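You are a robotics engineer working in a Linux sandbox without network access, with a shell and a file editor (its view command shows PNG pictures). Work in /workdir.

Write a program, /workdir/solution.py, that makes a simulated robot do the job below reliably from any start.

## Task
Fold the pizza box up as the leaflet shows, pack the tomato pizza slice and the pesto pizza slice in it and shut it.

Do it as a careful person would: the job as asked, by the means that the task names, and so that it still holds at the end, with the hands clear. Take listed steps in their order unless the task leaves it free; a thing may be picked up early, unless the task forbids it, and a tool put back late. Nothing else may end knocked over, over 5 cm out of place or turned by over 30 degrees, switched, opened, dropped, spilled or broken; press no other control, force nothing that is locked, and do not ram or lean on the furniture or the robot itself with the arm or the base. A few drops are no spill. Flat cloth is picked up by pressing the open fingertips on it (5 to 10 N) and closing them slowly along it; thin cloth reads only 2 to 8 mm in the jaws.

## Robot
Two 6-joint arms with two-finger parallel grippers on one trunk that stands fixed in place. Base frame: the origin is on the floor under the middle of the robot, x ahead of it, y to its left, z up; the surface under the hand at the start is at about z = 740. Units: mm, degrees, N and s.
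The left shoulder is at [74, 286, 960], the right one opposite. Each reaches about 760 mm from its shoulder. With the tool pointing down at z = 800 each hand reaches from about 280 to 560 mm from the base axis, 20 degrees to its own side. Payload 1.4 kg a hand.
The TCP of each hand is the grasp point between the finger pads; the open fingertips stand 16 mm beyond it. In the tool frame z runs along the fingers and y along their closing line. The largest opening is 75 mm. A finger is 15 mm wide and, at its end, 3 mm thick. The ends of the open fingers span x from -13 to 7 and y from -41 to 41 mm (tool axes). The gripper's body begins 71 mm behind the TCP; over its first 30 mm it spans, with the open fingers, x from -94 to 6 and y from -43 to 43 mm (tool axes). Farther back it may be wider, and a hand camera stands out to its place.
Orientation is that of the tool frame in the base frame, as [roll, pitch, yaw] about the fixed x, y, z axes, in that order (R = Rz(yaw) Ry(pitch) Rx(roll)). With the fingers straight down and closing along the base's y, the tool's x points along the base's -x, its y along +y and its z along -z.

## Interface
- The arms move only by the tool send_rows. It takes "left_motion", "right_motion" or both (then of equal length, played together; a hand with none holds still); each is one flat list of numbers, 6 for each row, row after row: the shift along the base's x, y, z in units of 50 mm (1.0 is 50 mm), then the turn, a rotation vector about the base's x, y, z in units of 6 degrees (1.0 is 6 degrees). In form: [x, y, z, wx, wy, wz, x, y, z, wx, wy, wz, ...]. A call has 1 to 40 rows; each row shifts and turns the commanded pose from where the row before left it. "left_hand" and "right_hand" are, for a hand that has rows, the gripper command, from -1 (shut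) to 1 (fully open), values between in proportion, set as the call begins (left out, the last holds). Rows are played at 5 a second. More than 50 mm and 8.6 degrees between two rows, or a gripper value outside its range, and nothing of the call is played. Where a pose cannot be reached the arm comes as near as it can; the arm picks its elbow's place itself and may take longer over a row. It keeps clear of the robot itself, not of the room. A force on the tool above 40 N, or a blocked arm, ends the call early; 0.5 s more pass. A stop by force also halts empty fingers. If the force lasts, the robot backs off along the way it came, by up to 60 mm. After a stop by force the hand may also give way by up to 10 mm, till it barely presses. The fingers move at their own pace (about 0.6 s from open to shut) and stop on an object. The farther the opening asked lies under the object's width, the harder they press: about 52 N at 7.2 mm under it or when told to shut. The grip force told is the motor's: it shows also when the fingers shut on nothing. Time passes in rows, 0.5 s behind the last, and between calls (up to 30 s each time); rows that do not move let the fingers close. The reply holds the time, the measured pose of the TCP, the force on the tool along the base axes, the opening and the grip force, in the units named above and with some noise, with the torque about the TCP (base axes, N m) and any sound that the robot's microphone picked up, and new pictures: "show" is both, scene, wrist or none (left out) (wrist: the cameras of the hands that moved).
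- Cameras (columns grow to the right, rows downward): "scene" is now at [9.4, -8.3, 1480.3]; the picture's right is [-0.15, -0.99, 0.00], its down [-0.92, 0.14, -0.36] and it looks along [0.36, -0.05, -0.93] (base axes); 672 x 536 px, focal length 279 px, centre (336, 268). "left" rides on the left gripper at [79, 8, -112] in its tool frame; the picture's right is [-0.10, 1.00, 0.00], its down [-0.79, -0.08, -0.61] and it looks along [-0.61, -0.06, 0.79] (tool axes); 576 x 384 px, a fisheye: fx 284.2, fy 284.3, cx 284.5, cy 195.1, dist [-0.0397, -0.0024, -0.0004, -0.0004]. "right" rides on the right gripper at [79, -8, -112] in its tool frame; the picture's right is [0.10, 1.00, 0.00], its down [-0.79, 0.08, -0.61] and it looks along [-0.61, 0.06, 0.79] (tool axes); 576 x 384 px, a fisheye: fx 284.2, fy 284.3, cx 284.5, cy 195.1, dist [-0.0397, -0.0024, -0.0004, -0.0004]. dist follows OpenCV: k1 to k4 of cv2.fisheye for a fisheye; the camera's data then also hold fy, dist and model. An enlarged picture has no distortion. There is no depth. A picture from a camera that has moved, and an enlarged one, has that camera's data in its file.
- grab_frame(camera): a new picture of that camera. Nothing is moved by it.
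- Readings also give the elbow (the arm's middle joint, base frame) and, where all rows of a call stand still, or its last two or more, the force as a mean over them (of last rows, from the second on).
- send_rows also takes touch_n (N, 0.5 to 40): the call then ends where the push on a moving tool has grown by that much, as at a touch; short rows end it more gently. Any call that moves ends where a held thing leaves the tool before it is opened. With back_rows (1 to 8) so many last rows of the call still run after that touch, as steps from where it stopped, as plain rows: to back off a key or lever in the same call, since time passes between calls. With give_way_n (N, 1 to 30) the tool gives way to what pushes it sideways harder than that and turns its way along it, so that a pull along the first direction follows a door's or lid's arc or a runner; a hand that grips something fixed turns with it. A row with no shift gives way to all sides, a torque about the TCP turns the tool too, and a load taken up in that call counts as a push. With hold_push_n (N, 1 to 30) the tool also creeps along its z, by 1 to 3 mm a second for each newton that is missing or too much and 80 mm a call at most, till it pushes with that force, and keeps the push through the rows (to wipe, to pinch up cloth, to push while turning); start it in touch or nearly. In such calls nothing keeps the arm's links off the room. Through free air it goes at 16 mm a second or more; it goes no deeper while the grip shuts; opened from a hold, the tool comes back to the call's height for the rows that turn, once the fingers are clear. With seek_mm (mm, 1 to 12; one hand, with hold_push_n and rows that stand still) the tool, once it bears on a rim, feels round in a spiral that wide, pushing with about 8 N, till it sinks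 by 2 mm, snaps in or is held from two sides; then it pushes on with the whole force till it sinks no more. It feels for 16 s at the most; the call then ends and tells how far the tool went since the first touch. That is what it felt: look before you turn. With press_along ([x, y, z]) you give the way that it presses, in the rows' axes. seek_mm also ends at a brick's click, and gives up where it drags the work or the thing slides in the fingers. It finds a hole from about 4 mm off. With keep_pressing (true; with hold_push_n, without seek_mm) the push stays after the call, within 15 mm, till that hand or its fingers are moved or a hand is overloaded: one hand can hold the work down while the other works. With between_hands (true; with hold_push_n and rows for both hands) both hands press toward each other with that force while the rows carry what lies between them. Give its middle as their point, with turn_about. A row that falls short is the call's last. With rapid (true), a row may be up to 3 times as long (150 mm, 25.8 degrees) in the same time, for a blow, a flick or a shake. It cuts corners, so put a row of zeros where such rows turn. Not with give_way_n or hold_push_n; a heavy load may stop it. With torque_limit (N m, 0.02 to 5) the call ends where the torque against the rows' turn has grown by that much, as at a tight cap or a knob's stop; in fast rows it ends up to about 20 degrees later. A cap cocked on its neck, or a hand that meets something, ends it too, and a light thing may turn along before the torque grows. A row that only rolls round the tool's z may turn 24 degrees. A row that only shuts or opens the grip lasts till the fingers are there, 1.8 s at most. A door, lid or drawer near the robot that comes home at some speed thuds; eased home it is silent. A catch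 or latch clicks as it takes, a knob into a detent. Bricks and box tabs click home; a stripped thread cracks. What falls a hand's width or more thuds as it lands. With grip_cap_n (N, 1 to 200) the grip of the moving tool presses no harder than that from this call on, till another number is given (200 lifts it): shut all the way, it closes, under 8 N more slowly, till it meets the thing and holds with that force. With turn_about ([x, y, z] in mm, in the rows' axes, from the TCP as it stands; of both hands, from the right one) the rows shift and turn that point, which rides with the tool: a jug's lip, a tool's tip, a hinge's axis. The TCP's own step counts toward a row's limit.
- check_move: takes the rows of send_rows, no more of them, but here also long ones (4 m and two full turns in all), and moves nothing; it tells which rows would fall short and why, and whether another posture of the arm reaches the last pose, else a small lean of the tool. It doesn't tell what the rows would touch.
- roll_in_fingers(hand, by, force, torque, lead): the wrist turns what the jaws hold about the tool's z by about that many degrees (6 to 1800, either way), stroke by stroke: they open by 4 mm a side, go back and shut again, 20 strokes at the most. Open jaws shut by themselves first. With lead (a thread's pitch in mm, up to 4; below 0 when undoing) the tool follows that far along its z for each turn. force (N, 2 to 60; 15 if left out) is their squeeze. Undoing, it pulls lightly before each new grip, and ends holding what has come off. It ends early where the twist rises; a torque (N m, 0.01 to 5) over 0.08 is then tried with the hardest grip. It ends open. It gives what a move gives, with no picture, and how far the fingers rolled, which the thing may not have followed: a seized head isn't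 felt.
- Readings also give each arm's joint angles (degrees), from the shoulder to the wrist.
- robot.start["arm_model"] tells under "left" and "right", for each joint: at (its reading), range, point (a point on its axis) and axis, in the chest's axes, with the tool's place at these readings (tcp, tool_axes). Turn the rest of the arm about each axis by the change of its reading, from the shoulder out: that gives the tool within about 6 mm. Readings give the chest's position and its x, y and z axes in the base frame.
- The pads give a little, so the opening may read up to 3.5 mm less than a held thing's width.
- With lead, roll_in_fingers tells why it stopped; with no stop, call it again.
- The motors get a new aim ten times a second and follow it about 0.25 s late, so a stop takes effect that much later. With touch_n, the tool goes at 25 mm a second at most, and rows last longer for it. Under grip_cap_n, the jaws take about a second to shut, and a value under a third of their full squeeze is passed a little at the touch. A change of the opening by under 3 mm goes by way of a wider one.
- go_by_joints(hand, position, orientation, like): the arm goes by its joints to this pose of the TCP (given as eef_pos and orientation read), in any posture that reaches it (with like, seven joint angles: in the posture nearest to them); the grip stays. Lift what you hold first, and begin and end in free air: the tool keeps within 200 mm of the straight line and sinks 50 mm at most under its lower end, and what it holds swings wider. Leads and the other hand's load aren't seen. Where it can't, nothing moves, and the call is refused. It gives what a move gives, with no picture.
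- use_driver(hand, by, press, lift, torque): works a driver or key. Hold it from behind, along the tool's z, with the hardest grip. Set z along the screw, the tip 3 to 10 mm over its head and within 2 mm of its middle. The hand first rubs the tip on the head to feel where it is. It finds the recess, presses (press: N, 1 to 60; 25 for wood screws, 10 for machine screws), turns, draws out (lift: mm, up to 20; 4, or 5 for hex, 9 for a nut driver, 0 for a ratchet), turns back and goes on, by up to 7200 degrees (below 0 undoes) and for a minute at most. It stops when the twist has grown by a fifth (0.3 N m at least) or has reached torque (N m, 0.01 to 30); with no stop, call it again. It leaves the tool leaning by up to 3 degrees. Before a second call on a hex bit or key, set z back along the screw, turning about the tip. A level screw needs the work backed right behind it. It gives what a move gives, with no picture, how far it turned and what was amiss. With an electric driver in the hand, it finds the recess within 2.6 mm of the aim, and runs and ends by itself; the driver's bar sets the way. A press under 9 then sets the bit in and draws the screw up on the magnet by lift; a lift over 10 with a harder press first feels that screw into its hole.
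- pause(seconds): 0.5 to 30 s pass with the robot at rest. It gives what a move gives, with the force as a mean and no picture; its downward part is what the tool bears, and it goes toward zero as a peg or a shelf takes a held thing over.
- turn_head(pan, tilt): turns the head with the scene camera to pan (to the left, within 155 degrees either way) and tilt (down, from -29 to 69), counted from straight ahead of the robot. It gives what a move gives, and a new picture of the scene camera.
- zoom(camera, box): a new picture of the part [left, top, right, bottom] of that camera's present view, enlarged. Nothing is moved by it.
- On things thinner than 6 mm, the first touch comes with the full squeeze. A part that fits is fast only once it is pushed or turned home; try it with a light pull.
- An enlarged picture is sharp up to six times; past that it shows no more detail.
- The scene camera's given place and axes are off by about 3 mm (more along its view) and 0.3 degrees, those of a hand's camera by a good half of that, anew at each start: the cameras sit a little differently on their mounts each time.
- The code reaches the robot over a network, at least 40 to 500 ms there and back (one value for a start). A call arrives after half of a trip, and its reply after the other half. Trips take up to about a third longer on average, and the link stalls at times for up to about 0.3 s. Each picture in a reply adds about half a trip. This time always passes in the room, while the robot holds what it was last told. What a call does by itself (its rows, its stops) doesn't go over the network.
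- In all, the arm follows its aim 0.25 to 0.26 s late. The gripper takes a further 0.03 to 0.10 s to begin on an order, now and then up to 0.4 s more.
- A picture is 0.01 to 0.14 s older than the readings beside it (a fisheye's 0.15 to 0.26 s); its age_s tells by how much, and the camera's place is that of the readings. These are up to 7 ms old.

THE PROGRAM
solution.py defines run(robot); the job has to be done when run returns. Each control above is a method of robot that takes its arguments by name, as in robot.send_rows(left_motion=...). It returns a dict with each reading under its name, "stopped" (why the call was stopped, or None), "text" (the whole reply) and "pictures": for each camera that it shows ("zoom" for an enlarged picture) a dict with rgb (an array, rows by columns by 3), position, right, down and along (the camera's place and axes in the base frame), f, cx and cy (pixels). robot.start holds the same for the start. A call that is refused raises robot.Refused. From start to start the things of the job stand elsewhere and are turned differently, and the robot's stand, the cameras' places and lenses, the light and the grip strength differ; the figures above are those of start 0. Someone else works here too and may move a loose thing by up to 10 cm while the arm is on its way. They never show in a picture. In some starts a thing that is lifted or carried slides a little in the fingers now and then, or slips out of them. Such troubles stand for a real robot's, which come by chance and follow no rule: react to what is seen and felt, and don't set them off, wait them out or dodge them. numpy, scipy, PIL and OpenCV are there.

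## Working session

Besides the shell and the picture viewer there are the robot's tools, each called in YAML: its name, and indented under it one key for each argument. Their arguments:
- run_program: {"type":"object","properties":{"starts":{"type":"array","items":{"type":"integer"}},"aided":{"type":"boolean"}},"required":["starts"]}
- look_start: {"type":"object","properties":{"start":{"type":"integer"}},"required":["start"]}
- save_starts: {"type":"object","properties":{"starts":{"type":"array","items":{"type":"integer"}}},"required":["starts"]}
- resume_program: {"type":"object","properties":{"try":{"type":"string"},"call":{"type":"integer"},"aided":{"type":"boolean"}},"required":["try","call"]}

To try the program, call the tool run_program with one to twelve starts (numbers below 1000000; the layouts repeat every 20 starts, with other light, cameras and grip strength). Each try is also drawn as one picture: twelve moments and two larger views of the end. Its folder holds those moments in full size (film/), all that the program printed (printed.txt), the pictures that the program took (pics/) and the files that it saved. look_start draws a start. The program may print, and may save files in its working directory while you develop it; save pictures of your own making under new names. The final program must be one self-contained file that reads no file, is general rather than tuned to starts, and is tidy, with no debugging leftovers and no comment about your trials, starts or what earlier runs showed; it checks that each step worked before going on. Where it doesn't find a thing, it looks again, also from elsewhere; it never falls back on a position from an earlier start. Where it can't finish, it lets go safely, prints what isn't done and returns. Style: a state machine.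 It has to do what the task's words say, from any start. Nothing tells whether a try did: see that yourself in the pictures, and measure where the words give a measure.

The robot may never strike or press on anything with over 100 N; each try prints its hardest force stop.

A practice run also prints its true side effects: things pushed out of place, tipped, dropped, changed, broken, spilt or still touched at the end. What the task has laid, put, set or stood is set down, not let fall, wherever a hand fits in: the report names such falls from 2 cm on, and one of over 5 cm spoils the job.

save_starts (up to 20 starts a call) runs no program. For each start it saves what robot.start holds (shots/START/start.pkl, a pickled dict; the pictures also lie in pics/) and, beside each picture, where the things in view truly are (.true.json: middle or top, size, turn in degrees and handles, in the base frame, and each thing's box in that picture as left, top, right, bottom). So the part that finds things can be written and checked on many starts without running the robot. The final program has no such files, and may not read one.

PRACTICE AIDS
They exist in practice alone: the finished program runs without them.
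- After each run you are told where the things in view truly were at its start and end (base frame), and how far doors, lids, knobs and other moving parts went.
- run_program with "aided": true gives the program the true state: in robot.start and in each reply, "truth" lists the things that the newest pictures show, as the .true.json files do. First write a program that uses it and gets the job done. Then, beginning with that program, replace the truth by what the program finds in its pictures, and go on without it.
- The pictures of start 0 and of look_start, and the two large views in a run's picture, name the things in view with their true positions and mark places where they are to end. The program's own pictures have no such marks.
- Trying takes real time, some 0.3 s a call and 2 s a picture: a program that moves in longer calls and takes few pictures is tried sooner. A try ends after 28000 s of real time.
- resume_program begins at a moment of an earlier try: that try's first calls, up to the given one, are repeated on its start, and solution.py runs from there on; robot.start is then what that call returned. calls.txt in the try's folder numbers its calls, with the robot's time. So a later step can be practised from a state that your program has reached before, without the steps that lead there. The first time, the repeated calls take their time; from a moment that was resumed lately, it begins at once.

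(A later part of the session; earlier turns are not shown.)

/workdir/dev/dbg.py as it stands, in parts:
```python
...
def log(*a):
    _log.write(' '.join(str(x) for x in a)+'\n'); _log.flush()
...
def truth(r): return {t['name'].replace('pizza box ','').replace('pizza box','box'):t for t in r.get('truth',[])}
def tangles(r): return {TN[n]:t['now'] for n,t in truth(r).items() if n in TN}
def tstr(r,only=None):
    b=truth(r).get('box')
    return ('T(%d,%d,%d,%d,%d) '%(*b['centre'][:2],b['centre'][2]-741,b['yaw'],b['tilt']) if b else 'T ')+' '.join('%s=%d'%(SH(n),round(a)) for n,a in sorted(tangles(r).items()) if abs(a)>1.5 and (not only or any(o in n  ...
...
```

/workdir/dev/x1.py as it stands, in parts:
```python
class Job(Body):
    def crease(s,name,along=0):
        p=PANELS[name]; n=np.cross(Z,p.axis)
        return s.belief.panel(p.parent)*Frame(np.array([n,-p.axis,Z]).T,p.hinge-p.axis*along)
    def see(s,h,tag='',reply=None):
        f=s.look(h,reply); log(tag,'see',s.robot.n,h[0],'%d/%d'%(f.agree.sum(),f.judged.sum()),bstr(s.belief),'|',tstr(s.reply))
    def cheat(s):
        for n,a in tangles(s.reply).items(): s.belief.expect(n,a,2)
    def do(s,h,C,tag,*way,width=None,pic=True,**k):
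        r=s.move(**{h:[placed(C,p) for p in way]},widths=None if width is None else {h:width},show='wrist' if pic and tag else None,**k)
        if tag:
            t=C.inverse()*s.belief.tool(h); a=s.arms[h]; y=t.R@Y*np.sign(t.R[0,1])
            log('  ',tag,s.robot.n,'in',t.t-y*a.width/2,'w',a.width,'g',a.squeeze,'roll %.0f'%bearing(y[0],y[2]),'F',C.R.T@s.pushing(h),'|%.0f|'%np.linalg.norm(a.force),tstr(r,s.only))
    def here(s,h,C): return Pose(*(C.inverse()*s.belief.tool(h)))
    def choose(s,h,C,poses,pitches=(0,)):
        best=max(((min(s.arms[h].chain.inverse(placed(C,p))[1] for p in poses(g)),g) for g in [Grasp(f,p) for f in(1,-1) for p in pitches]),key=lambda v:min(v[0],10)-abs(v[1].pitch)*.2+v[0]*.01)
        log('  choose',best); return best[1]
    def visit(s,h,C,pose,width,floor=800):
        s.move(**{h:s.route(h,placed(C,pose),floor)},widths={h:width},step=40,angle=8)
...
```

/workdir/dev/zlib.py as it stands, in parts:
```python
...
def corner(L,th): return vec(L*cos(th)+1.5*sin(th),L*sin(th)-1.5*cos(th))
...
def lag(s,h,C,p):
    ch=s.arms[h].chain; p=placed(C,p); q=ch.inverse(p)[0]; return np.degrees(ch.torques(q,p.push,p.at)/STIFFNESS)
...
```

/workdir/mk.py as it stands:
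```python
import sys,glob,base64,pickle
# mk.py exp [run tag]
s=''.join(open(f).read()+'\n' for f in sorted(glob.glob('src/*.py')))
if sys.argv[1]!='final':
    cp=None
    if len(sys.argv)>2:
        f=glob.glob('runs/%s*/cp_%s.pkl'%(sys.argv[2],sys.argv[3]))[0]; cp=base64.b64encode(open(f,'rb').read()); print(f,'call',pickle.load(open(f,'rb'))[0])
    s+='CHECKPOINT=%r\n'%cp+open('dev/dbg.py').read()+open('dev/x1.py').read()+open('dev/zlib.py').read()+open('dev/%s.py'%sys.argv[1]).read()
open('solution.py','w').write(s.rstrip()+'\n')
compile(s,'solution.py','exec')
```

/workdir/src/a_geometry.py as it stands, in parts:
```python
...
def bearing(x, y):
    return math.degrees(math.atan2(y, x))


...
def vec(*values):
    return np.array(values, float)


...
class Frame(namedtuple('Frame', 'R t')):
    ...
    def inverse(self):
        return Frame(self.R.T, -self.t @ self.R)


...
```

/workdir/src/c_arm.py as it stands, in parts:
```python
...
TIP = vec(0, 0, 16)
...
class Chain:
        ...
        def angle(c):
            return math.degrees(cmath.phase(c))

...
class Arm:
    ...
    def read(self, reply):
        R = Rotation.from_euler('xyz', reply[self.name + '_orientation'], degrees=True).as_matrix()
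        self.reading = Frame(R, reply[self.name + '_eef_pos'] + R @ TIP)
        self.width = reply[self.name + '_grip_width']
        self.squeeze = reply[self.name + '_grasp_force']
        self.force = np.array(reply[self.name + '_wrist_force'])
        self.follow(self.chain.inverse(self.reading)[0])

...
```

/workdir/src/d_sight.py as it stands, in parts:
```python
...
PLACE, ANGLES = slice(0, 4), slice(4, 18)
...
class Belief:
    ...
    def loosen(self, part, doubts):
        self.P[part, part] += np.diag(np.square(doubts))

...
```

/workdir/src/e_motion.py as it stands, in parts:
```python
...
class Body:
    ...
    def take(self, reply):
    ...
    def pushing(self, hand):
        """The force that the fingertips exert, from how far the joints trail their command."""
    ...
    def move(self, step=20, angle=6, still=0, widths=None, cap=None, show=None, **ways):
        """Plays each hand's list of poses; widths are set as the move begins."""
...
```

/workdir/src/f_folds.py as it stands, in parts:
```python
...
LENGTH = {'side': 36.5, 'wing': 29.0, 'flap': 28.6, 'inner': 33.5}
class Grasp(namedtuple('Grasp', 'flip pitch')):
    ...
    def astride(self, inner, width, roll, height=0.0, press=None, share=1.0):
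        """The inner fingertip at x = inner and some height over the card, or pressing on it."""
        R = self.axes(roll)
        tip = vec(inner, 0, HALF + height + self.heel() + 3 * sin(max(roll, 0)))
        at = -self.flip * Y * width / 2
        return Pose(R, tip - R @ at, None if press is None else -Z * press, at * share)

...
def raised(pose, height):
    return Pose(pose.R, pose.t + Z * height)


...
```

```bash
cd /workdir; python3 - <<'EOF'
s=open('dev/x1.py').read()
s=s.replace("'|%.0f|'%np.linalg.norm(a.force),tstr(r,s.only))","'|%.0f|'%np.linalg.norm(a.force),tstr(r,s.only),'lag',(a.chain.inverse(a.command)[0]-a.q).round().astype(int),'%.0fmm'%np.linalg.norm(a.command(-TIP)-a.reading(-TIP)))")
open('dev/x1.py','w').write(s)
EOF
cat > dev/z7.py <<'EOF'
def stroke2(s,h,name,goal,N=27,P=5,S=14.5,hold=0,R1=20,R=24,D=20,S2=22,Sb=14.5,LAG=15):
    s.only=[name]; L=LENGTH[name.strip('+-')]; a=s.arms[h]; tops=[]
    def plan(th):
        E=corner(L,th); d=min(D,E[1]+1.5)
        for inner in np.arange(-50,0,.5):
            V=E-(inner,1.5); r0=bearing(*V)-math.degrees(math.asin(d/np.linalg.norm(V)))
            if math.sqrt(V@V-d*d)<70: return inner,r0,d
    C=s.crease(name); th0=s.belief.angle(name); inner,r0,d=plan(th0); top=R1 if th0<10 else R
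    g=s.choose(h,C,lambda g:[g.astride(inner,75,r0,45),g.astride(inner,75,r0),g.astride(inner,40,top)],(0,-10,10))
    trim=np.zeros(3)
    def at(w,r,n,share,p):
        q=g.astride(inner,w,r,0,n,share)._replace(push=vec(-p,0,-n)+trim*min(1,n/N))
        k=min(1,LAG/np.abs(lag(s,h,C,q)[3:]).max()); return q._replace(push=q.push*k)
    s.visit(h,C,g.astride(inner,75,r0,30),75,790); s.see(h); C=s.crease(name); inner,r0,d=plan(s.belief.angle(name))
    s.do(h,C,'',g.astride(inner,75,r0,8)); s.see(h); C=s.crease(name); th0=s.belief.angle(name); inner,r0,d=plan(th0); b0=vec(*truth(s.reply)['box']['centre'][:2])
    low=th0<4; r0-=low*.5; log('  stroke',name,'th0 %.0f inner %.0f r0 %.1f'%(th0,inner,r0)); note=''
    if th0>15: r0=max(r0,0)
    try:
        s.do(h,C,'',g.astride(inner,75,r0,-1),step=3); s.do(h,C,'',at(75,r0,N*.7,.6 if low else 1,0),step=4)
        s.do(h,C,'soft',at(71,r0,N,.75 if low else 1,P*.7),width=55,cap=5,still=3,step=4,pic=False)
        trim+=np.clip((vec(-P*.7,0,-N)-C.R.T@s.pushing(h))*(1,0,1),-5,5); log('   trim',trim)
        s.do(h,C,'set',at(a.width,r0,N,.85 if low else 1,P),pic=False,step=3)
        tip=corner(.78*L,goal)-(inner,1.5); wf=np.linalg.norm(tip); rf=min(R,bearing(*tip))
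        s.do(h,C,'squeeze',at(a.width,r0,N,.85 if low else 1,P),width=wf if th0>=10 else L+4,cap=S if th0<10 else Sb,pic=False,still=1); note='g%.0f w%.0f'%(a.squeeze,a.width)
        for r in ([R1] if th0<10 else [14,R]):
            s.do(h,C,'roll %d'%r,at(a.width-2,r,N,1.4,P),angle=6,step=12); tops.append(round(tangles(s.reply).get(name,-99)))
        if th0>=10:
            s.do(h,C,'more %.0f'%wf,at(a.width-2,r,N,1.2,P),cap=S2,angle=3,step=4,still=2); r=rf; tops.append(round(tangles(s.reply).get(name,-99)))
            s.do(h,C,'flat %.0f'%rf,at(wf,r,N*.8,.7,P/2),angle=3,step=4,still=1); tops.append(round(tangles(s.reply).get(name,-99)))
            if hold: s.take(s.robot.pause(seconds=hold))
        w=a.width; s.do(h,C,'',at(w,r,N*.5,1,0),step=8); s.do(h,C,'',at(min(75,w+25),r,4,1,0),width=min(75,w+25),step=6,cap=200)
    except Trouble as e:
        note+=' STOP '+str(e)[40:80]; s.do(h,C,'',s.here(h,C),width=min(75,a.width+15),cap=200)
    p=s.here(h,C); s.do(h,C,'',raised(p,4),raised(p,14),g.astride(inner,75,r0,40),step=12); s.belief.loosen(PLACE,[10,10,3,0]); r=s.move(show='wrist',widths={h:75},**{h:[]}); s.cheat(); s.see(h,'REST',r)
    log('RES',name,'N%d S%.1f R%d'%(N,S if th0<10 else Sb,top),'th0 %.0f'%th0,tops,'rest %.0f'%s.belief.angle(name),'shift %.0f'%np.linalg.norm(vec(*truth(r)['box']['centre'][:2])-b0),note)
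def main(j):
    log('t0',time.time()); k=int(j.belief.x[0]+j.belief.x[1])
    for i,(n,goal,rest) in enumerate((('wing-',165,84),('flap',120,50),('wing+',165,84),('side-',148,70),('side+',148,70))):
        try:
            for t in range(3):
                if j.belief.angle(n)<rest: stroke2(j,'left',n,goal,S=[14.5,17,20][(k+i+t)%3],R1=[14,20][(k//3+i)%2],Sb=[13,16][(k//6+i)%2])
        except Trouble as e: log('RES',n,'TROUBLE',e)
    log('t1',time.time())
EOF
python3 mk.py z7
```

```text
(no output)
```

run_program:
  starts: [6,17,13,16,19,11]
  aided: true

```text
start 6: the program ran to its end; ended at 401 s after 193 calls; force stops 1, the hardest at 40 N; side effects: none; picture: runs/056_start6/film.png
truly, at the start (base frame, mm): pizza box middle [356.0, 120.0, 741.0], turned 1.0 degrees; tomato pizza slice middle [458.0, -245.0, 763.0], turned -113.0 degrees; pizza box inside top [356.0, 122.0, 743.0], turned 1.0 degrees; pesto pizza slice middle [547.0, -290.0, 763.0], turned -120.0 degrees; pizza box lid flap middle [352.0, 421.0, 741.0], turned to 0.0 degrees (shut 90.0, open 0.0); pizza box lid middle [353.0, 326.0, 741.0], turned to 0.0 degrees (shut 90.0, open 0.0); pizza box right lid wing middle [444.0, 330.0, 741.0], turned to 0.0 degrees (shut 90.0, open 0.0); pizza box left lid wing middle [262.0, 327.0, 741.0], turned to 0.0 degrees (shut 90.0, open 0.0); slim beaker middle [400.0, -790.0, 796.0], turned -90.0 degrees; pizza box back wall middle [354.0, 226.0, 741.0], turned to -0.0 degrees (shut 90.0, open 0.0); pizza box right back ear middle [454.0, 226.0, 741.0], turned to 0.0 degrees (shut 90.0, open 0.0); beaker ring middle [256.0, -839.0, 748.0], turned -82.0 degrees; pizza box left back ear middle [255.0, 223.0, 741.0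], turned to 0.0 degrees (shut 90.0, open 0.0); spacer tube middle [430.0, -900.0, 790.0], turned -90.0 degrees; leaflet middle [656.0, 231.0, 873.0], turned -80.0 degrees; serving board middle [502.0, -267.0, 746.0], turned -116.0 degrees
truly, at the end (base frame, mm): pizza box middle [430.0, 131.0, 742.0], turned 13.0 degrees; tomato pizza slice middle [458.0, -245.0, 763.0], turned -113.0 degrees; pizza box inside top [430.0, 133.0, 743.0], turned 13.0 degrees; pesto pizza slice middle [547.0, -290.0, 763.0], turned -120.0 degrees; pizza box right side middle [528.0, 153.0, 742.0], turned to -0.0 degrees (shut 90.0, open 0.0); pizza box right back ear middle [505.0, 255.0, 742.0], turned to 1.1 degrees (shut 90.0, open 0.0); pizza box right front ear middle [551.0, 49.0, 742.0], turned to 0.5 degrees (shut 90.0, open 0.0); pizza box back wall middle [407.0, 234.0, 742.0], turned to -0.0 degrees (shut 90.0, open 0.0); pizza box front wall middle [453.0, 28.0, 742.0], turned to 0.1 degrees (shut 90.0, open 0.0); pizza box wall top middle [458.0, 7.0, 742.0], turned to -0.0 degrees (shut 90.0, open 0.0); leaflet middle [656.0, 231.0, 873.0], turned -80.0 degrees; pizza box inner wall middle [462.0, -14.0, 742.0], turned to -0.0 degrees (shut 90.0, open 0.0); pizza box left side middle [332.0, 109.0, 742.0], turned to 0.3 degrees (shut 90.0, open 0.0); pizza box right lid wing middle [459.0, 350.0, 755.0], turned to 95.6 degrees (shut 90.0, open 0.0); pizza box left back ear middle [310.0, 211.0, 742.0], turned to 0.8 degrees (shut 90.0, open 0.0); pizza box left front ear middle [356.0, 6.0, 742.0], turned to 0.6 degrees (shut 90.0, open 0.0)
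truly, parts that move: pizza box lid flap turns from 90 (shut) to 0 (open) degrees: 0 at the start, 0 to 123.7 on the way, 69.1 at the end; pizza box lid turns from 90 (shut) to 0 (open) degrees: 0 at the start, -0.1 to 0.3 on the way, -0 at the end; pizza box right lid wing turns from 90 (shut) to 0 (open) degrees: 0 at the start, 0 to 165.9 on the way, 95.6 at the end; pizza box left lid wing turns from 90 (shut) to 0 (open) degrees: 0 at the start, 0 to 47.2 on the way, 21.5 at the end; pizza box back wall turns from 90 (shut) to 0 (open) degrees: -0 at the start, -0.3 to 0.1 on the way, -0 at the end; pizza box right back ear turns from 90 (shut) to 0 (open) degrees: 0 at the start, 0 to 1.1 on the way, 1.1 at the end; pizza box left back ear turns from 90 (shut) to 0 (open) degrees: 0 at the start, 0 to 0.9 on the way, 0.8 at the end; pizza box left side turns from 90 (shut) to 0 (open) degrees: 0 at the start, -0.2 to 0.4 on the way, 0.3 at the end

start 17: the program ran to its end; ended at 348 s after 171 calls; force stops 4, the hardest at 42 N; side effects: pizza is still touched; pizza right side is still touched; picture: runs/056_start17/film.png
truly, at the start (base frame, mm): pizza box middle [401.0, 150.0, 741.0], turned -3.0 degrees; tomato pizza slice middle [472.0, -193.0, 763.0], turned 101.0 degrees; pizza box inside top [401.0, 151.0, 743.0], turned -3.0 degrees; pesto pizza slice middle [373.0, -207.0, 763.0], turned 94.0 degrees; pizza box left side middle [301.0, 156.0, 741.0], turned to 0.0 degrees (shut 90.0, open 0.0); pizza box left back ear middle [307.0, 260.0, 741.0], turned to 0.0 degrees (shut 90.0, open 0.0); pizza box back wall middle [407.0, 255.0, 741.0], turned to -0.0 degrees (shut 90.0, open 0.0); pizza box left front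 ear middle [295.0, 50.0, 741.0], turned to 0.0 degrees (shut 90.0, open 0.0); slim beaker middle [450.0, -690.0, 796.0], turned -90.0 degrees; pizza box front wall middle [395.0, 45.0, 741.0], turned to -0.0 degrees (shut 90.0, open 0.0); pizza box left lid wing middle [322.0, 363.0, 741.0], turned to 0.0 degrees (shut 90.0, open 0.0); pizza box right side middle [501.0, 144.0, 741.0], turned to 0.0 degrees (shut 90.0, open 0.0); pizza box lid middle [413.0, 355.0, 741.0], turned to 0.0 degrees (shut 90.0, open 0.0); pizza box right back ear middle [507.0, 248.0, 741.0], turned to 0.0 degrees (shut 90.0, open 0.0); pizza box wall top middle [393.0, 23.0, 741.0], turned to 0.0 degrees (shut 90.0, open 0.0); pizza box inner wall middle [392.0, 1.0, 741.0], turned to 0.0 degrees (shut 90.0, open 0.0)
truly, at the end (base frame, mm): pizza box middle [390.0, 135.0, 753.0], turned -4.0 degrees; tomato pizza slice middle [472.0, -193.0, 763.0], turned 101.0 degrees; pizza box inside top [390.0, 136.0, 755.0], turned -4.0 degrees; pesto pizza slice middle [373.0, -207.0, 763.0], turned 94.0 degrees; pizza box right side middle [489.0, 128.0, 742.0], turned to 8.6 degrees (shut 90.0, open 0.0); pizza box right back ear middle [496.0, 232.0, 742.0], turned to 0.2 degrees (shut 90.0, open 0.0); pizza box right front ear middle [482.0, 22.0, 742.0], turned to 0.0 degrees (shut 90.0, open 0.0); pizza box back wall middle [397.0, 240.0, 753.0], turned to 0.0 degrees (shut 90.0, open 0.0); pizza box front wall middle [383.0, 30.0, 754.0], turned to 0.2 degrees (shut 90.0, open 0.0); pizza box wall top middle [381.0, 8.0, 754.0], turned to 0.0 degrees (shut 90.0, open 0.0); pizza box inner wall middle [380.0, -14.0, 754.0], turned to -0.0 degrees (shut 90.0, open 0.0); pizza box left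 side middle [291.0, 141.0, 768.0], turned to 0.2 degrees (shut 90.0, open 0.0); pizza box left back ear middle [299.0, 246.0, 768.0], turned to 0.4 degrees (shut 90.0, open 0.0); pizza box left front ear middle [284.0, 36.0, 768.0], turned to 0.2 degrees (shut 90.0, open 0.0); pizza box right lid wing middle [494.0, 336.0, 742.0], turned to 9.0 degrees (shut 90.0, open 0.0); pizza box lid middle [404.0, 339.0, 753.0], turned to -0.2 degrees (shut 90.0, open 0.0)
truly, parts that move: pizza box left side turns from 90 (shut) to 0 (open) degrees: 0 at the start, 0 to 0.3 on the way, 0.2 at the end; pizza box left back ear turns from 90 (shut) to 0 (open) degrees: 0 at the start, 0 to 0.4 on the way, 0.4 at the end; pizza box back wall turns from 90 (shut) to 0 (open) degrees: -0 at the start, -0.8 to 0.1 on the way, 0 at the end; pizza box left front ear turns from 90 (shut) to 0 (open) degrees: 0 at the start, 0 to 0.2 on the way, 0.2 at the end; pizza box front wall turns from 90 (shut) to 0 (open) degrees: -0 at the start, -0 to 0.2 on the way, 0.2 at the end; pizza box left lid wing turns from 90 (shut) to 0 (open) degrees: 0 at the start, 0 to 64.1 on the way, 29.4 at the end; pizza box right side turns from 90 (shut) to 0 (open) degrees: 0 at the start, 0 to 15.9 on the way, 8.6 at the end; pizza box lid turns from 90 (shut) to 0 (open) degrees: 0 at the start, -0.2 to 0.7 on the way, -0.2 at the end

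start 13: the program ran to its end; ended at 423 s after 185 calls; force stops 2, the hardest at 40 N; side effects: none; picture: runs/056_start13/film.png
truly, at the start (base frame, mm): pizza box middle [392.0, 174.0, 741.0], turned 14.0 degrees; tomato pizza slice middle [507.0, -149.0, 763.0], turned 128.0 degrees; pizza box inside top [392.0, 176.0, 743.0], turned 14.0 degrees; pesto pizza slice middle [425.0, -206.0, 763.0], turned 121.0 degrees; pizza box left side middle [295.0, 150.0, 741.0], turned to 0.0 degrees (shut 90.0, open 0.0); pizza box back wall middle [367.0, 276.0, 741.0], turned to -0.0 degrees (shut 90.0, open 0.0); pizza box left back ear middle [270.0, 251.0, 741.0], turned to 0.0 degrees (shut 90.0, open 0.0); pizza box right side middle [489.0, 198.0, 741.0], turned to 0.0 degrees (shut 90.0, open 0.0); pizza box right back ear middle [464.0, 299.0, 741.0], turned to 0.0 degrees (shut 90.0, open 0.0); pizza box front wall middle [417.0, 72.0, 741.0], turned to -0.0 degrees (shut 90.0, open 0.0); pizza box left front ear middle [321.0, 47.0, 741.0], turned to 0.0 degrees (shut 90.0, open 0.0); pizza box lid middle [343.0, 373.0, 741.0], turned to 0.0 degrees (shut 90.0, open 0.0); pizza box left lid wing middle [254.0, 354.0, 741.0], turned to 0.0 degrees (shut 90.0, open 0.0); pizza box wall top middle [423.0, 50.0, 741.0], turned to 0.0 degrees (shut 90.0, open 0.0); pizza box inner wall middle [428.0, 30.0, 741.0], turned to 0.0 degrees (shut 90.0, open 0.0); pizza box right front ear middle [515.0, 95.0, 741.0], turned to 0.0 degrees (shut 90.0, open 0.0)
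truly, at the end (base frame, mm): pizza box middle [486.0, 113.0, 742.0], turned -1.0 degrees; tomato pizza slice middle [507.0, -149.0, 763.0], turned 128.0 degrees; pizza box inside top [486.0, 115.0, 743.0], turned -1.0 degrees; pesto pizza slice middle [425.0, -206.0, 763.0], turned 121.0 degrees; pizza box right side middle [586.0, 111.0, 742.0], turned to -0.1 degrees (shut 90.0, open 0.0); pizza box right back ear middle [589.0, 215.0, 742.0], turned to 0.9 degrees (shut 90.0, open 0.0); pizza box right front ear middle [584.0, 5.0, 742.0], turned to 0.5 degrees (shut 90.0, open 0.0); pizza box back wall middle [489.0, 219.0, 742.0], turned to -0.0 degrees (shut 90.0, open 0.0); pizza box front wall middle [484.0, 8.0, 742.0], turned to 0.3 degrees (shut 90.0, open 0.0); pizza box wall top middle [483.0, -14.0, 742.0], turned to -0.0 degrees (shut 90.0, open 0.0); pizza box left side middle [387.0, 116.0, 747.0], turned to 18.5 degrees (shut 90.0, open 0.0); pizza box inner wall middle [483.0, -35.0, 742.0], turned to -0.0 degrees (shut 90.0, open 0.0); leaflet middle [752.0, 172.0, 873.0], turned -97.0 degrees; pizza box left back ear middle [390.0, 220.0, 747.0], turned to 0.1 degrees (shut 90.0, open 0.0); pizza box right lid wing middle [582.0, 319.0, 744.0], turned to 8.1 degrees (shut 90.0, open 0.0); pizza box left front ear middle [385.0, 10.0, 747.0], turned to 0.1 degrees (shut 90.0, open 0.0)
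truly, parts that move: pizza box left side turns from 90 (shut) to 0 (open) degrees: 0 at the start, 0 to 41.1 on the way, 18.5 at the end; pizza box back wall turns from 90 (shut) to 0 (open) degrees: -0 at the start, -0.7 to 0.2 on the way, -0 at the end; pizza box left back ear turns from 90 (shut) to 0 (open) degrees: 0 at the start, 0 to 0.1 on the way, 0.1 at the end; pizza box right side turns from 90 (shut) to 0 (open) degrees: 0 at the start, -0.2 to 1.9 on the way, -0.1 at the end; pizza box right back ear turns from 90 (shut) to 0 (open) degrees: 0 at the start, 0 to 0.9 on the way, 0.9 at the end; pizza box front wall turns from 90 (shut) to 0 (open) degrees: -0 at the start, -0 to 0.5 on the way, 0.3 at the end; pizza box left front ear turns from 90 (shut) to 0 (open) degrees: 0 at the start, 0 to 0.1 on the way, 0.1 at the end; pizza box lid turns from 90 (shut) to 0 (open) degrees: 0 at the start, -0.2 to 0.6 on the way, 0 at the end

start 16: the program ran to its end; ended at 384 s after 179 calls; force stops 4, the hardest at 40 N; side effects: pizza right side is still touched; picture: runs/056_start16/film.png
truly, at the start (base frame, mm): pizza box middle [410.0, 166.0, 741.0], turned -8.0 degrees; tomato pizza slice middle [579.0, -154.0, 763.0], turned 41.0 degrees; pizza box inside top [410.0, 168.0, 743.0], turned -8.0 degrees; pesto pizza slice middle [518.0, -75.0, 763.0], turned 34.0 degrees; pizza box left side middle [311.0, 181.0, 741.0], turned to 0.0 degrees (shut 90.0, open 0.0); pizza box left front ear middle [296.0, 76.0, 741.0], turned to 0.0 degrees (shut 90.0, open 0.0); slim beaker middle [500.0, -690.0, 796.0], turned -90.0 degrees; pizza box left back ear middle [326.0, 284.0, 741.0], turned to 0.0 degrees (shut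 90.0, open 0.0); pizza box front wall middle [395.0, 62.0, 741.0], turned to -0.0 degrees (shut 90.0, open 0.0); beaker ring middle [357.0, -739.0, 748.0], turned -82.0 degrees; pizza box wall top middle [392.0, 41.0, 741.0], turned to 0.0 degrees (shut 90.0, open 0.0); pizza box inner wall middle [389.0, 19.0, 741.0], turned to 0.0 degrees (shut 90.0, open 0.0); pizza box back wall middle [425.0, 271.0, 741.0], turned to -0.0 degrees (shut 90.0, open 0.0); pizza box right side middle [509.0, 152.0, 741.0], turned to 0.0 degrees (shut 90.0, open 0.0); pizza box right front ear middle [494.0, 47.0, 741.0], turned to 0.0 degrees (shut 90.0, open 0.0); pizza box left lid wing middle [350.0, 385.0, 741.0], turned to 0.0 degrees (shut 90.0, open 0.0)
truly, at the end (base frame, mm): pizza box middle [402.0, 173.0, 748.0], turned -6.0 degrees; tomato pizza slice middle [579.0, -154.0, 763.0], turned 41.0 degrees; pizza box inside top [402.0, 174.0, 750.0], turned -6.0 degrees; pesto pizza slice middle [518.0, -75.0, 763.0], turned 34.0 degrees; pizza box right side middle [501.0, 162.0, 742.0], turned to 4.8 degrees (shut 90.0, open 0.0); pizza box right back ear middle [512.0, 266.0, 742.0], turned to 0.3 degrees (shut 90.0, open 0.0); pizza box right front ear middle [490.0, 57.0, 742.0], turned to 0.1 degrees (shut 90.0, open 0.0); pizza box front wall middle [391.0, 68.0, 749.0], turned to 0.2 degrees (shut 90.0, open 0.0); pizza box back wall middle [413.0, 277.0, 748.0], turned to -0.0 degrees (shut 90.0, open 0.0); pizza box wall top middle [389.0, 46.0, 749.0], turned to -0.0 degrees (shut 90.0, open 0.0); pizza box inner wall middle [386.0, 25.0, 749.0], turned to -0.0 degrees (shut 90.0, open 0.0); pizza box left side middle [304.0, 183.0, 762.0], turned to 14.9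 degrees (shut 90.0, open 0.0); pizza box left back ear middle [315.0, 287.0, 762.0], turned to 0.4 degrees (shut 90.0, open 0.0); pizza box left front ear middle [293.0, 78.0, 762.0], turned to 0.0 degrees (shut 90.0, open 0.0); pizza box right lid wing middle [501.0, 371.0, 755.0], turned to 88.5 degrees (shut 90.0, open 0.0); pizza box lid middle [423.0, 377.0, 748.0], turned to -0.1 degrees (shut 90.0, open 0.0)
truly, parts that move: pizza box left side turns from 90 (shut) to 0 (open) degrees: 0 at the start, 0 to 14.9 on the way, 14.9 at the end; pizza box left front ear turns from 90 (shut) to 0 (open) degrees: 0 at the start, 0 to 0 on the way, 0 at the end; pizza box left back ear turns from 90 (shut) to 0 (open) degrees: 0 at the start, 0 to 0.4 on the way, 0.4 at the end; pizza box front wall turns from 90 (shut) to 0 (open) degrees: -0 at the start, -0 to 0.3 on the way, 0.2 at the end; pizza box wall top turns from 90 (shut) to 0 (open) degrees: 0 at the start, 0 to 0 on the way, -0 at the end; pizza box inner wall turns from 90 (shut) to 0 (open) degrees: 0 at the start, 0 to 0 on the way, -0 at the end; pizza box back wall turns from 90 (shut) to 0 (open) degrees: -0 at the start, -0.3 to 0.2 on the way, -0 at the end; pizza box right side turns from 90 (shut) to 0 (open) degrees: 0 at the start, 0 to 8.2 on the way, 4.8 at the end

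start 19: the program ran to its end; ended at 328 s after 153 calls; force stops 3, the hardest at 40 N; side effects: none; picture: runs/056_start19/film.png
truly, at the start (base frame, mm): pizza box middle [341.0, 104.0, 741.0], turned -22.0 degrees; tomato pizza slice middle [489.0, -169.0, 763.0], turned -129.0 degrees; pizza box inside top [342.0, 105.0, 743.0], turned -22.0 degrees; pesto pizza slice middle [563.0, -236.0, 763.0], turned -136.0 degrees; pizza box left side middle [248.0, 142.0, 741.0], turned to 0.0 degrees (shut 90.0, open 0.0); pizza box front wall middle [301.0, 6.0, 741.0], turned to -0.0 degrees (shut 90.0, open 0.0); pizza box back wall middle [381.0, 201.0, 741.0], turned to -0.0 degrees (shut 90.0, open 0.0); pizza box right side middle [433.0, 66.0, 741.0], turned to 0.0 degrees (shut 90.0, open 0.0); pizza box wall top middle [292.0, -14.0, 741.0], turned to 0.0 degrees (shut 90.0, open 0.0); pizza box left front ear middle [208.0, 44.0, 741.0], turned to 0.0 degrees (shut 90.0, open 0.0); pizza box left back ear middle [289.0, 238.0, 741.0], turned to 0.0 degrees (shut 90.0, open 0.0); pizza box inner wall middle [284.0, -34.0, 741.0], turned to 0.0 degrees (shut 90.0, open 0.0); pizza box right front ear middle [393.0, -32.0, 741.0], turned to 0.0 degrees (shut 90.0, open 0.0); pizza box right back ear middle [473.0, 162.0, 741.0], turned to 0.0 degrees (shut 90.0, open 0.0); pizza box lid middle [419.0, 293.0, 741.0], turned to 0.0 degrees (shut 90.0, open 0.0); pizza box left lid wing middle [336.0, 331.0, 741.0], turned to 0.0 degrees (shut 90.0, open 0.0)
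truly, at the end (base frame, mm): pizza box middle [306.0, 120.0, 741.0], turned -21.0 degrees; tomato pizza slice middle [489.0, -169.0, 763.0], turned -129.0 degrees; pizza box inside top [307.0, 121.0, 743.0], turned -21.0 degrees; pesto pizza slice middle [563.0, -236.0, 763.0], turned -136.0 degrees; pizza box right side middle [400.0, 83.0, 742.0], turned to 0.2 degrees (shut 90.0, open 0.0); pizza box right back ear middle [438.0, 180.0, 742.0], turned to 0.9 degrees (shut 90.0, open 0.0); pizza box right front ear middle [361.0, -16.0, 742.0], turned to 0.5 degrees (shut 90.0, open 0.0); pizza box back wall middle [345.0, 218.0, 741.0], turned to -0.0 degrees (shut 90.0, open 0.0); pizza box front wall middle [268.0, 22.0, 742.0], turned to 0.1 degrees (shut 90.0, open 0.0); pizza box wall top middle [260.0, 1.0, 742.0], turned to -0.0 degrees (shut 90.0, open 0.0); pizza box inner wall middle [252.0, -19.0, 742.0], turned to -0.0 degrees (shut 90.0, open 0.0); pizza box left side middle [213.0, 156.0, 742.0], turned to 0.2 degrees (shut 90.0, open 0.0); pizza box right lid wing middle [467.0, 280.0, 743.0], turned to 7.2 degrees (shut 90.0, open 0.0); pizza box left back ear middle [252.0, 253.0, 742.0], turned to 0.4 degrees (shut 90.0, open 0.0); pizza box left front ear middle [175.0, 58.0, 742.0], turned to 0.1 degrees (shut 90.0, open 0.0); pizza box lid middle [382.0, 311.0, 741.0], turned to 0.0 degrees (shut 90.0, open 0.0)
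truly, parts that move: pizza box left side turns from 90 (shut) to 0 (open) degrees: 0 at the start, 0 to 0.2 on the way, 0.2 at the end; pizza box front wall turns from 90 (shut) to 0 (open) degrees: -0 at the start, -0 to 0.2 on the way, 0.1 at the end; pizza box back wall turns from 90 (shut) to 0 (open) degrees: -0 at the start, -0.5 to 0.2 on the way, -0 at the end; pizza box right side turns from 90 (shut) to 0 (open) degrees: 0 at the start, -0.2 to 1.6 on the way, 0.2 at the end; pizza box wall top turns from 90 (shut) to 0 (open) degrees: 0 at the start, 0 to 0 on the way, -0 at the end; pizza box left front ear turns from 90 (shut) to 0 (open) degrees: 0 at the start, 0 to 0.2 on the way, 0.1 at the end; pizza box left back ear turns from 90 (shut) to 0 (open) degrees: 0 at the start, 0 to 0.4 on the way, 0.4 at the end; pizza box inner wall turns from 90 (shut) to 0 (open) degrees: 0 at the start, 0 to 0 on the way, -0 at the end

start 11: the program ran to its end; ended at 319 s after 170 calls; force stops 0; side effects: none; picture: runs/056_start11/film.png
truly, at the start (base frame, mm): pizza box middle [311.0, 158.0, 741.0], turned 20.0 degrees; tomato pizza slice middle [493.0, -206.0, 763.0], turned 104.0 degrees; pizza box inside top [311.0, 159.0, 743.0], turned 20.0 degrees; pesto pizza slice middle [395.0, -224.0, 763.0], turned 97.0 degrees; pizza box front wall middle [348.0, 59.0, 741.0], turned to -0.0 degrees (shut 90.0, open 0.0); pizza box wall top middle [355.0, 38.0, 741.0], turned to 0.0 degrees (shut 90.0, open 0.0); pizza box left side middle [217.0, 123.0, 741.0], turned to 0.0 degrees (shut 90.0, open 0.0); pizza box right side middle [405.0, 192.0, 741.0], turned to 0.0 degrees (shut 90.0, open 0.0); pizza box inner wall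 middle [363.0, 18.0, 741.0], turned to 0.0 degrees (shut 90.0, open 0.0); pizza box left front ear middle [254.0, 24.0, 741.0], turned to 0.0 degrees (shut 90.0, open 0.0); pizza box right front ear middle [441.0, 93.0, 741.0], turned to 0.0 degrees (shut 90.0, open 0.0); pizza box back wall middle [275.0, 256.0, 741.0], turned to -0.0 degrees (shut 90.0, open 0.0); pizza box left back ear middle [181.0, 221.0, 741.0], turned to 0.0 degrees (shut 90.0, open 0.0); pizza box right back ear middle [369.0, 290.0, 741.0], turned to 0.0 degrees (shut 90.0, open 0.0); pizza box lid middle [240.0, 350.0, 741.0], turned to 0.0 degrees (shut 90.0, open 0.0); pizza box left lid wing middle [154.0, 321.0, 741.0], turned to 0.0 degrees (shut 90.0, open 0.0)
truly, at the end (base frame, mm): pizza box middle [274.0, 162.0, 742.0], turned 18.0 degrees; tomato pizza slice middle [493.0, -206.0, 763.0], turned 104.0 degrees; pizza box inside top [274.0, 164.0, 743.0], turned 18.0 degrees; pesto pizza slice middle [395.0, -224.0, 763.0], turned 97.0 degrees; pizza box right side middle [370.0, 193.0, 741.0], turned to -0.0 degrees (shut 90.0, open 0.0); pizza box right front ear middle [401.0, 91.0, 742.0], turned to 0.3 degrees (shut 90.0, open 0.0); pizza box front wall middle [306.0, 62.0, 742.0], turned to 0.0 degrees (shut 90.0, open 0.0); pizza box wall top middle [312.0, 41.0, 742.0], turned to -0.0 degrees (shut 90.0, open 0.0); pizza box right back ear middle [338.0, 292.0, 742.0], turned to 0.1 degrees (shut 90.0, open 0.0); pizza box inner wall middle [319.0, 21.0, 742.0], turned to -0.0 degrees (shut 90.0, open 0.0); pizza box back wall middle [242.0, 263.0, 742.0], turned to 0.0 degrees (shut 90.0, open 0.0); pizza box left side middle [179.0, 132.0, 741.0], turned to 0.0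 degrees (shut 90.0, open 0.0); pizza box left front ear middle [211.0, 31.0, 742.0], turned to 0.0 degrees (shut 90.0, open 0.0); pizza box right lid wing middle [298.0, 388.0, 742.0], turned to 0.0 degrees (shut 90.0, open 0.0); pizza box left back ear middle [147.0, 232.0, 742.0], turned to 0.0 degrees (shut 90.0, open 0.0); leaflet middle [689.0, 115.0, 873.0], turned -84.0 degrees
truly, parts that move: pizza box front wall turns from 90 (shut) to 0 (open) degrees: -0 at the start, -0 to -0 on the way, 0 at the end; pizza box wall top turns from 90 (shut) to 0 (open) degrees: 0 at the start, 0 to 0 on the way, -0 at the end; pizza box left side turns from 90 (shut) to 0 (open) degrees: 0 at the start, 0 to 0 on the way, 0 at the end; pizza box right side turns from 90 (shut) to 0 (open) degrees: 0 at the start, -0.1 to 0 on the way, -0 at the end; pizza box inner wall turns from 90 (shut) to 0 (open) degrees: 0 at the start, 0 to 0 on the way, -0 at the end; pizza box left front ear turns from 90 (shut) to 0 (open) degrees: 0 at the start, 0 to 0 on the way, 0 at the end; pizza box right front ear turns from 90 (shut) to 0 (open) degrees: 0 at the start, 0 to 0.3 on the way, 0.3 at the end; pizza box back wall turns from 90 (shut) to 0 (open) degrees: -0 at the start, -0 to -0 on the way, 0 at the end
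```

```bash
cd /workdir; sh L 6 | grep '^RES \|^===\|^t[01]\|^TROUBLE' | cut -c1-150
```

```text
=== runs/056_start11
t0 1797948119.7482562
RES wing- TROUBLE the arm fell short of a pose
RES flap N27 S20.0 R20 th0 -0 [0] rest -0 shift 0 g0 w38
RES flap N27 S14.5 R20 th0 -1 [0] rest -1 shift 0 g0 w33
RES flap N27 S17.0 R20 th0 -1 [0] rest -0 shift 0 g0 w33
RES wing+ N27 S14.5 R14 th0 -1 [0] rest 0 shift 0 g0 w34
RES wing+ N27 S17.0 R14 th0 0 [0] rest 0 shift 0 g0 w35
RES wing+ N27 S20.0 R14 th0 0 [0] rest 0 shift 0 g0 w34
RES side- N27 S17.0 R20 th0 1 [0] rest -0 shift 0 g0 w42
RES side- N27 S20.0 R20 th0 -0 [0] rest -0 shift 0 g0 w41
RES side- N27 S14.5 R20 th0 -0 [0] rest -0 shift 0 g0 w40
RES side+ N27 S20.0 R14 th0 -1 [0] rest 0 shift 25 g0 w40
RES side+ N27 S14.5 R14 th0 -0 [0] rest 0 shift 9 g0 w41
RES side+ N27 S17.0 R14 th0 -0 [0] rest -0 shift 3 g0 w43
t1 1797948307.0538192
=== runs/056_start13
t0 1797948104.1499531
RES wing- N27 S20.0 R14 th0 -0 [] rest -1 shift 8  STOP 
RES wing- N27 S14.5 R14 th0 -1 [1] rest 1 shift 38 g3 w34
RES wing- N27 S17.0 R14 th0 1 [1] rest 0 shift 33 g2 w33
RES flap N27 S14.5 R20 th0 0 [] rest 0 shift 45 g4 w33 STOP hand): the force on the tool passed its 
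RES flap N27 S17.0 R20 th0 -0 [1] rest 1 shift 19 g7 w34
RES flap N27 S20.0 R20 th0 1 [10] rest 10 shift 3 g17 w66
RES wing+ N27 S17.0 R14 th0 -0 [] rest -1 shift 6  STOP hand): the force on the tool passed its 
RES wing+ N27 S20.0 R14 th0 -1 [] rest 17 shift 2 g16 w64 STOP hand): the arm was blocked (hand on some
RES wing+ N27 S13.0 R24 th0 17 [] rest 8 shift 1  STOP  hand): the arm was blocked (hand on som
RES side- N27 S20.0 R20 th0 0 [1] rest 1 shift 0 g17 w54
RES side- N27 S14.5 R20 th0 1 [8] rest 8 shift 1 g17 w55
RES side- N27 S17.0 R20 th0 7 [41] rest 19 shift 7 g17 w58
RES side+ N27 S14.5 R14 th0 0 [] rest -0 shift 2  STOP  hand): the arm was blocked (hand on som
RES side+ N27 S17.0 R14 th0 0 [] rest -0 shift 7  STOP  hand): the arm was blocked (hand on som
RES side+ N27 S20.0 R14 th0 -0 [] rest -0 shift 5  STOP  hand): the arm was blocked (hand on som
t1 1797948426.0383184
=== runs/056_start16
t0 1797948099.8544707
RES wing- N27 S14.5 R14 th0 0 [] rest 0 shift 0  STOP hand): the force on the tool passed its 
RES wing- N27 S17.0 R14 th0 0 [1] rest 1 shift 2 g14 w69
RES wing- N27 S20.0 R14 th0 1 [] rest 1 shift 1  STOP hand): the force on the tool passed its 
RES flap N27 S17.0 R20 th0 -0 [56] rest 27 shift 4 g14 w70
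RES flap N27 S16.0 R24 th0 27 [83, 116, 116, 116] rest 66 shift 0 g13 w68
RES wing+ N27 S20.0 R14 th0 -0 [3] rest 3 shift 4 g20 w65
RES wing+ N27 S14.5 R14 th0 3 [45] rest 22 shift 4 g15 w66
RES wing+ N27 S13.0 R24 th0 22 [60, 122, 147, 154] rest 89 shift 2 g15 w62
RES side- N27 S14.5 R20 th0 0 [] rest -0 shift 1  STOP hand): the force on the tool passed its 
RES side- N27 S17.0 R20 th0 -1 [] rest -0 shift 2  STOP  hand): the force on the tool passed its
RES side- N27 S20.0 R20 th0 -0 [15] rest 15 shift 2 g20 w64
RES side+ N27 S17.0 R14 th0 -1 [] rest 7 shift 2 g14 w61 STOP hand): the arm was blocked (hand on some
RES side+ N27 S20.0 R14 th0 7 [] rest 5 shift 3  STOP hand): the arm was blocked (hand on some
RES side+ TROUBLE the left camera does not show the box as expected
t1 1797948401.27339
=== runs/056_start17
t0 1797948102.7820945
RES wing- N27 S20.0 R20 th0 -0 [] rest 0 shift 1  STOP hand): the force on the tool passed its 
RES wing- N27 S14.5 R20 th0 0 [8] rest 8 shift 2 g15 w65
RES wing- N27 S17.0 R20 th0 9 [64] rest 31 shift 6 g15 w66
RES flap N27 S14.5 R14 th0 1 [7] rest 6 shift 1 g15 w68
RES flap N27 S17.0 R14 th0 7 [50] rest 24 shift 14 g15 w68
RES flap N27 S13.0 R24 th0 24 [59, 112, 118, 118] rest 66 shift 0 g15 w69
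RES wing+ N27 S17.0 R20 th0 -0 [] rest 23 shift 5 g15 w62 STOP hand): the arm was blocked (hand on some
RES wing+ N27 S16.0 R24 th0 22 [] rest 9 shift 3 g8 w24 STOP hand): the arm was blocked (hand on some
RES wing+ N27 S14.5 R20 th0 -4 [] rest 9 shift 1 g2 w41 STOP hand): the arm was blocked (hand on some
RES side- N27 S20.0 R14 th0 0 [] rest 0 shift 0  STOP hand): the force on the tool passed its 
RES side- N27 S14.5 R14 th0 0 [] rest -0 shift 2  STOP hand): the force on the tool passed its 
RES side- N27 S17.0 R14 th0 -0 [] rest -0 shift 2  STOP hand): the force on the tool passed its 
RES side+ N27 S14.5 R20 th0 1 [] rest 15 shift 2 g15 w65 STOP hand): the arm was blocked (hand on some
RES side+ TROUBLE the left camera does not show the box as expected
t1 1797948370.449186
=== runs/056_start19
t0 1797948121.3044143
RES wing- N27 S17.0 R14 th0 -0 [] rest -0 shift 1  STOP hand): the force on the tool passed its 
RES wing- N27 S20.0 R14 th0 -1 [0] rest -0 shift 1 g18 w63
RES wing- N27 S14.5 R14 th0 -0 [0] rest 0 shift 1 g14 w63
RES flap N27 S20.0 R20 th0 -0 [19] rest 19 shift 1 g18 w71
RES flap N27 S16.0 R24 th0 19 [65, 110, 120, 120] rest 68 shift 1 g14 w70
RES wing+ N27 S14.5 R14 th0 -0 [40] rest 18 shift 7 g15 w65
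RES wing+ N27 S13.0 R24 th0 18 [7, 7] rest 7 shift 2 g8 w69 STOP hand): the arm was blocked (hand on some
RES wing+ N27 S20.0 R14 th0 1 [] rest 7 shift 4 g2 w34 STOP hand): the arm was blocked (hand on some
RES side- TROUBLE the arm fell short of a pose
RES side+ N27 S20.0 R14 th0 0 [0] rest 0 shift 13 g0 w40
RES side+ N27 S14.5 R14 th0 0 [] rest 0 shift 5 g0 w41 STOP hand): the force on the tool passed its 
RES side+ N27 S17.0 R14 th0 0 [] rest 0 shift 8 g3 w41 STOP hand): the force on the tool passed its 
t1 1797948374.9223838
=== runs/056_start6
t0 1797948098.5496814
RES wing- N27 S20.0 R14 th0 0 [] rest 0 shift 1  STOP hand): the force on the tool passed its 
RES wing- N27 S14.5 R14 th0 0 [7] rest 7 shift 2 g16 w63
RES wing- N27 S17.0 R14 th0 8 [47] rest 22 shift 5 g15 w64
RES flap N27 S14.5 R20 th0 1 [10] rest 10 shift 2 g15 w68
RES flap N27 S13.0 R24 th0 10 [52, 94, 123, 124] rest 70 shift 0 g9 w71
RES wing+ N27 S17.0 R14 th0 -1 [39] rest 17 shift 12 g16 w60
RES wing+ N27 S16.0 R24 th0 17 [55, 73, 53, 47] rest 38 shift 22 g15 w72
RES wing+ N27 S16.0 R24 th0 38 [94, 158, 157, 166] rest 96 shift 2 g14 w72
RES side- N27 S20.0 R20 th0 -1 [] rest -0 shift 0  STOP 
RES side- N27 S14.5 R20 th0 -1 [0] rest 1 shift 57 g3 w44
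RES side- N27 S17.0 R20 th0 1 [0] rest 0 shift 51 g3 w41
RES side+ N27 S14.5 R14 th0 -1 [] rest -0 shift 1 g0 w41 STOP hand): the arm was blocked (hand on some
RES side+ N27 S17.0 R14 th0 0 [] rest -0 shift 3 g6 w42 STOP hand): the arm was blocked (hand on some
RES side+ N27 S20.0 R14 th0 -0 [] rest -0 shift 2  STOP  hand): the arm was blocked (hand on som
t1 1797948414.558127
```

```bash
cd /workdir; f(){ grep -v 'choose\|^REST' runs/056_start$1/log.txt | sed -n "$2p" | cut -c1-165; }; f 11 4,14; echo; f 6 2,17; grep -A12 'stroke side-' runs/056_start6/log.txt | grep -v 'choose\|^REST' | head -22| cut -c1-165; grep -h NOTE runs/056*/log.txt | sed 's/NOTE [0-9]*//; s/row [0-9]*//' | sort | uniq -c | sort -rn | head | cut -c1-250
```

```text
RES wing- TROUBLE the arm fell short of a pose
 see 4 l 133/154 B(311,159,20.4)  | T(311,158,0,20,0) 
 see 6 l 126/137 B(310,159,20.6)  | T(311,158,0,20,0) 
  stroke flap th0 -0 inner -41 r0 -3.0
   soft 9 in [-78.3 -26.   26.8] w 58.1 g 1.6 roll -3 F [  3.8  -1.5 -45.2] |2| T(311,158,0,20,0)  lag [ -9  10   3 -10  -1 -22] 66mm
   trim [-5.  0.  5.]
   set 10 in [-111.8  -15.6   35. ] w 54.5 g 0.0 roll -10 F [  1.6  -1.8 -24.2] |1| T(311,158,0,20,0)  lag [ -9  10   3  -9  -1 -23] 65mm
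   squeeze 11 in [-107.8  -13.6   34.8] w 38.4 g 0.2 roll -10 F [  2.2  -2.2 -22.3] |1| T(311,158,0,20,0)  lag [ -9  10   3  -9   0 -23] 66mm
   roll 20 12 in [-135.   -32.1   25.9] w 33.5 g 0.2 roll 4 F [  4.   -4.3 -55.4] |1| T(311,158,0,20,0)  lag [ -7   8   6 -12  -2 -20] 65mm
RES flap N27 S20.0 R20 th0 -0 [0] rest -0 shift 0 g0 w38
 see 18 l 137/145 B(306,159,20.2)  | T(311,158,0,20,0) 

t0 1797948098.5496814
 see 3 l 126/126 B(356,120,0.7)  | T(356,120,0,1,0) 
 see 5 l 108/123 B(356,120,0.4)  | T(356,120,0,1,0) 
  stroke wing- th0 0 inner -40 r0 -3.0
  NOTE 8 stopped in row 2 (left hand): the force on the tool passed its limit at 40 N (the readings are from after the stop); the commanded pose is now the measured 
RES wing- N27 S20.0 R14 th0 0 [] rest 0 shift 1  STOP hand): the force on the tool passed its 
 see 13 l 117/120 B(354,117,0.4)  | T(355,121,1,1,0) 
 see 15 l 114/115 B(354,118,0.0)  | T(355,121,1,1,0) 
  stroke wing- th0 0 inner -40 r0 -3.0
   soft 18 in [-30.   -2.8  -3.2] w 69.3 g 2.8 roll -1 F [ -0.5  -0.5 -23.9] |27| T(354,121,1,1,0)  lag [ 0  3  1 -2  6  1] 29mm
   trim [-3.   0.  -3.1]
   set 19 in [-31.1  -3.9  -2.5] w 63.9 g 6.4 roll -1 F [ -4.4  -0.5 -27.7] |34| T(353,121,1,1,0)  lag [ 0  3  1 -7  6  2] 27mm
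   squeeze 20 in [-31.8  -4.   -1.6] w 63.4 g 16.0 roll -1 F [ -4.7  -0.2 -28.6] |31| T(353,121,1,1,0) wing-=2 lag [ 0  3  0 -8  6  2] 29mm
   roll 14 21 in [-32.4  -5.7  -2.2] w 38.7 g 0.1 roll 13 F [ -3.4  -0.8 -21.3] |23| T(353,121,1,1,0) wing-=7 lag [  0   3   0 -13   3   3] 53mm
RES wing- N27 S14.5 R14 th0 0 [7] rest 7 shift 2 g16 w63
 see 27 l 118/122 B(354,119,0.3) wing-=8 | T(353,122,1,1,0) wing-=7
  stroke side- th0 -1 inner -33 r0 -3.0
  NOTE 125 left hand out of reach, approached as far as the arm can: row 3 (row 3: the arm would meet the robot's body; short by 4.0 mm and 1.0 degrees)
RES side- N27 S20.0 R20 th0 -1 [] rest -0 shift 0  STOP 
 see 130 l 139/154 B(323,118,8.6) flap=70 wing+=96 wing-=22 | T(324,118,1,8,0) wing-=22
 see 132 l 113/124 B(324,118,8.6) flap=70 wing+=96 wing-=22 | T(324,118,1,8,0) wing-=22
  stroke side- th0 -1 inner -33 r0 -3.0
   soft 135 in [-24.9  -3.9   5.3] w 55.1 g 0.2 roll -4 F [  0.3   0.3 -26.7] |19| T(325,118,0,8,0)  lag [-1  7  0 -4 -6 -1] 37mm
   trim [-3.8  0.  -0.3]
   set 136 in [-29.6  -3.5   4.9] w 55.8 g 2.9 roll -4 F [ -5.7   0.  -27.2] |22| T(325,118,0,8,0)  lag [-2  7 -1 -8  0 -2] 37mm
   squeeze 137 in [-21.6  -4.2   4.3] w 43.7 g 3.0 roll -3 F [ -5.9  -0.  -26.7] |24| T(328,118,0,8,0)  lag [-2  6 -1 -9  0 -2] 38mm
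   roll 20 138 in [-66.3   5.4   0.8] w 39.9 g 0.1 roll 8 F [ -0.1   2.  -10.8] |14| T(377,121,0,10,0)  lag [-1  7 -4 -5 -3 -3] 39mm
RES side- N27 S14.5 R20 th0 -1 [0] rest 1 shift 57 g3 w44
 see 144 l 137/150 B(379,118,11.0) flap=70 wing+=96 wing-=22 | T(381,122,1,11,0) wing-=22
 see 146 l 110/121 B(379,118,10.9) flap=70 wing+=96 wing-=22 | T(381,122,1,11,0) wing-=22
  stroke side- th0 1 inner -33 r0 -3.0
   soft 149 in [-25.7  -1.8   5.1] w 54.9 g 0.1 roll -5 F [  0.5   0.1 -25.6] |22| T(382,122,0,11,0)  lag [-1  8  0 -3 -6 -1] 46mm
   trim [-4.   0.  -1.4]
   set 150 in [-29.8  -2.    4.1] w 55.4 g 2.9 roll -4 F [ -5.7  -0.  -27.3] |26| T(382,122,0,11,0)  lag [-2  8 -1 -8 -1 -2] 43mm
   squeeze 151 in [-18.9  -2.9   3. ] w 40.8 g 2.7 roll -3 F [ -6.   -0.2 -26.7] |26| T(384,123,0,11,0)  lag [-2  7 -1 -9  0 -2] 44mm
   roll 20 152 in [-64.    4.8   0.3] w 39.5 g 0.0 roll 9 F [ -0.6   1.5 -10.1] |17| T(431,128,0,13,0)  lag [-1  7 -4 -5 -2 -3] 44mm
RES side- N27 S17.0 R20 th0 1 [0] rest 0 shift 51 g3 w41
 see 158 l 133/147 B(428,123,11.8) flap=70 wing+=96 wing-=22 | T(432,129,0,13,0) wing+=96
     16    stopped in  (left hand): the arm was blocked (hand on something outside); the commanded pose is now the measured one
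     13    stopped in  (left hand): the force on the tool passed its limit at 40 N (the readings are from after the stop); the commanded pose is now the measured one
      6    taken
      1    stopped in  (left hand): the force on the tool passed its limit at 42 N (the readings are from after the stop); the commanded pose is now the measured one
      1    left hand out of reach, approached as far as the arm can:  (row 5: the arm would meet the robot's body; short by 4.0 mm and 1.0 degrees)
      1    left hand out of reach, approached as far as the arm can:  (row 3: the arm would meet the robot's body; short by 4.0 mm and 1.0 degrees)
      1    left hand out of reach, approached as far as the arm can:  (row 30: the arm would meet the robot's body; short by 4.0 mm and 4.0 degrees)
      1    left hand out of reach, approached as far as the arm can:  (row 11: the arm would meet the robot's body; short by 26.0 mm and 6.0 degrees)
```

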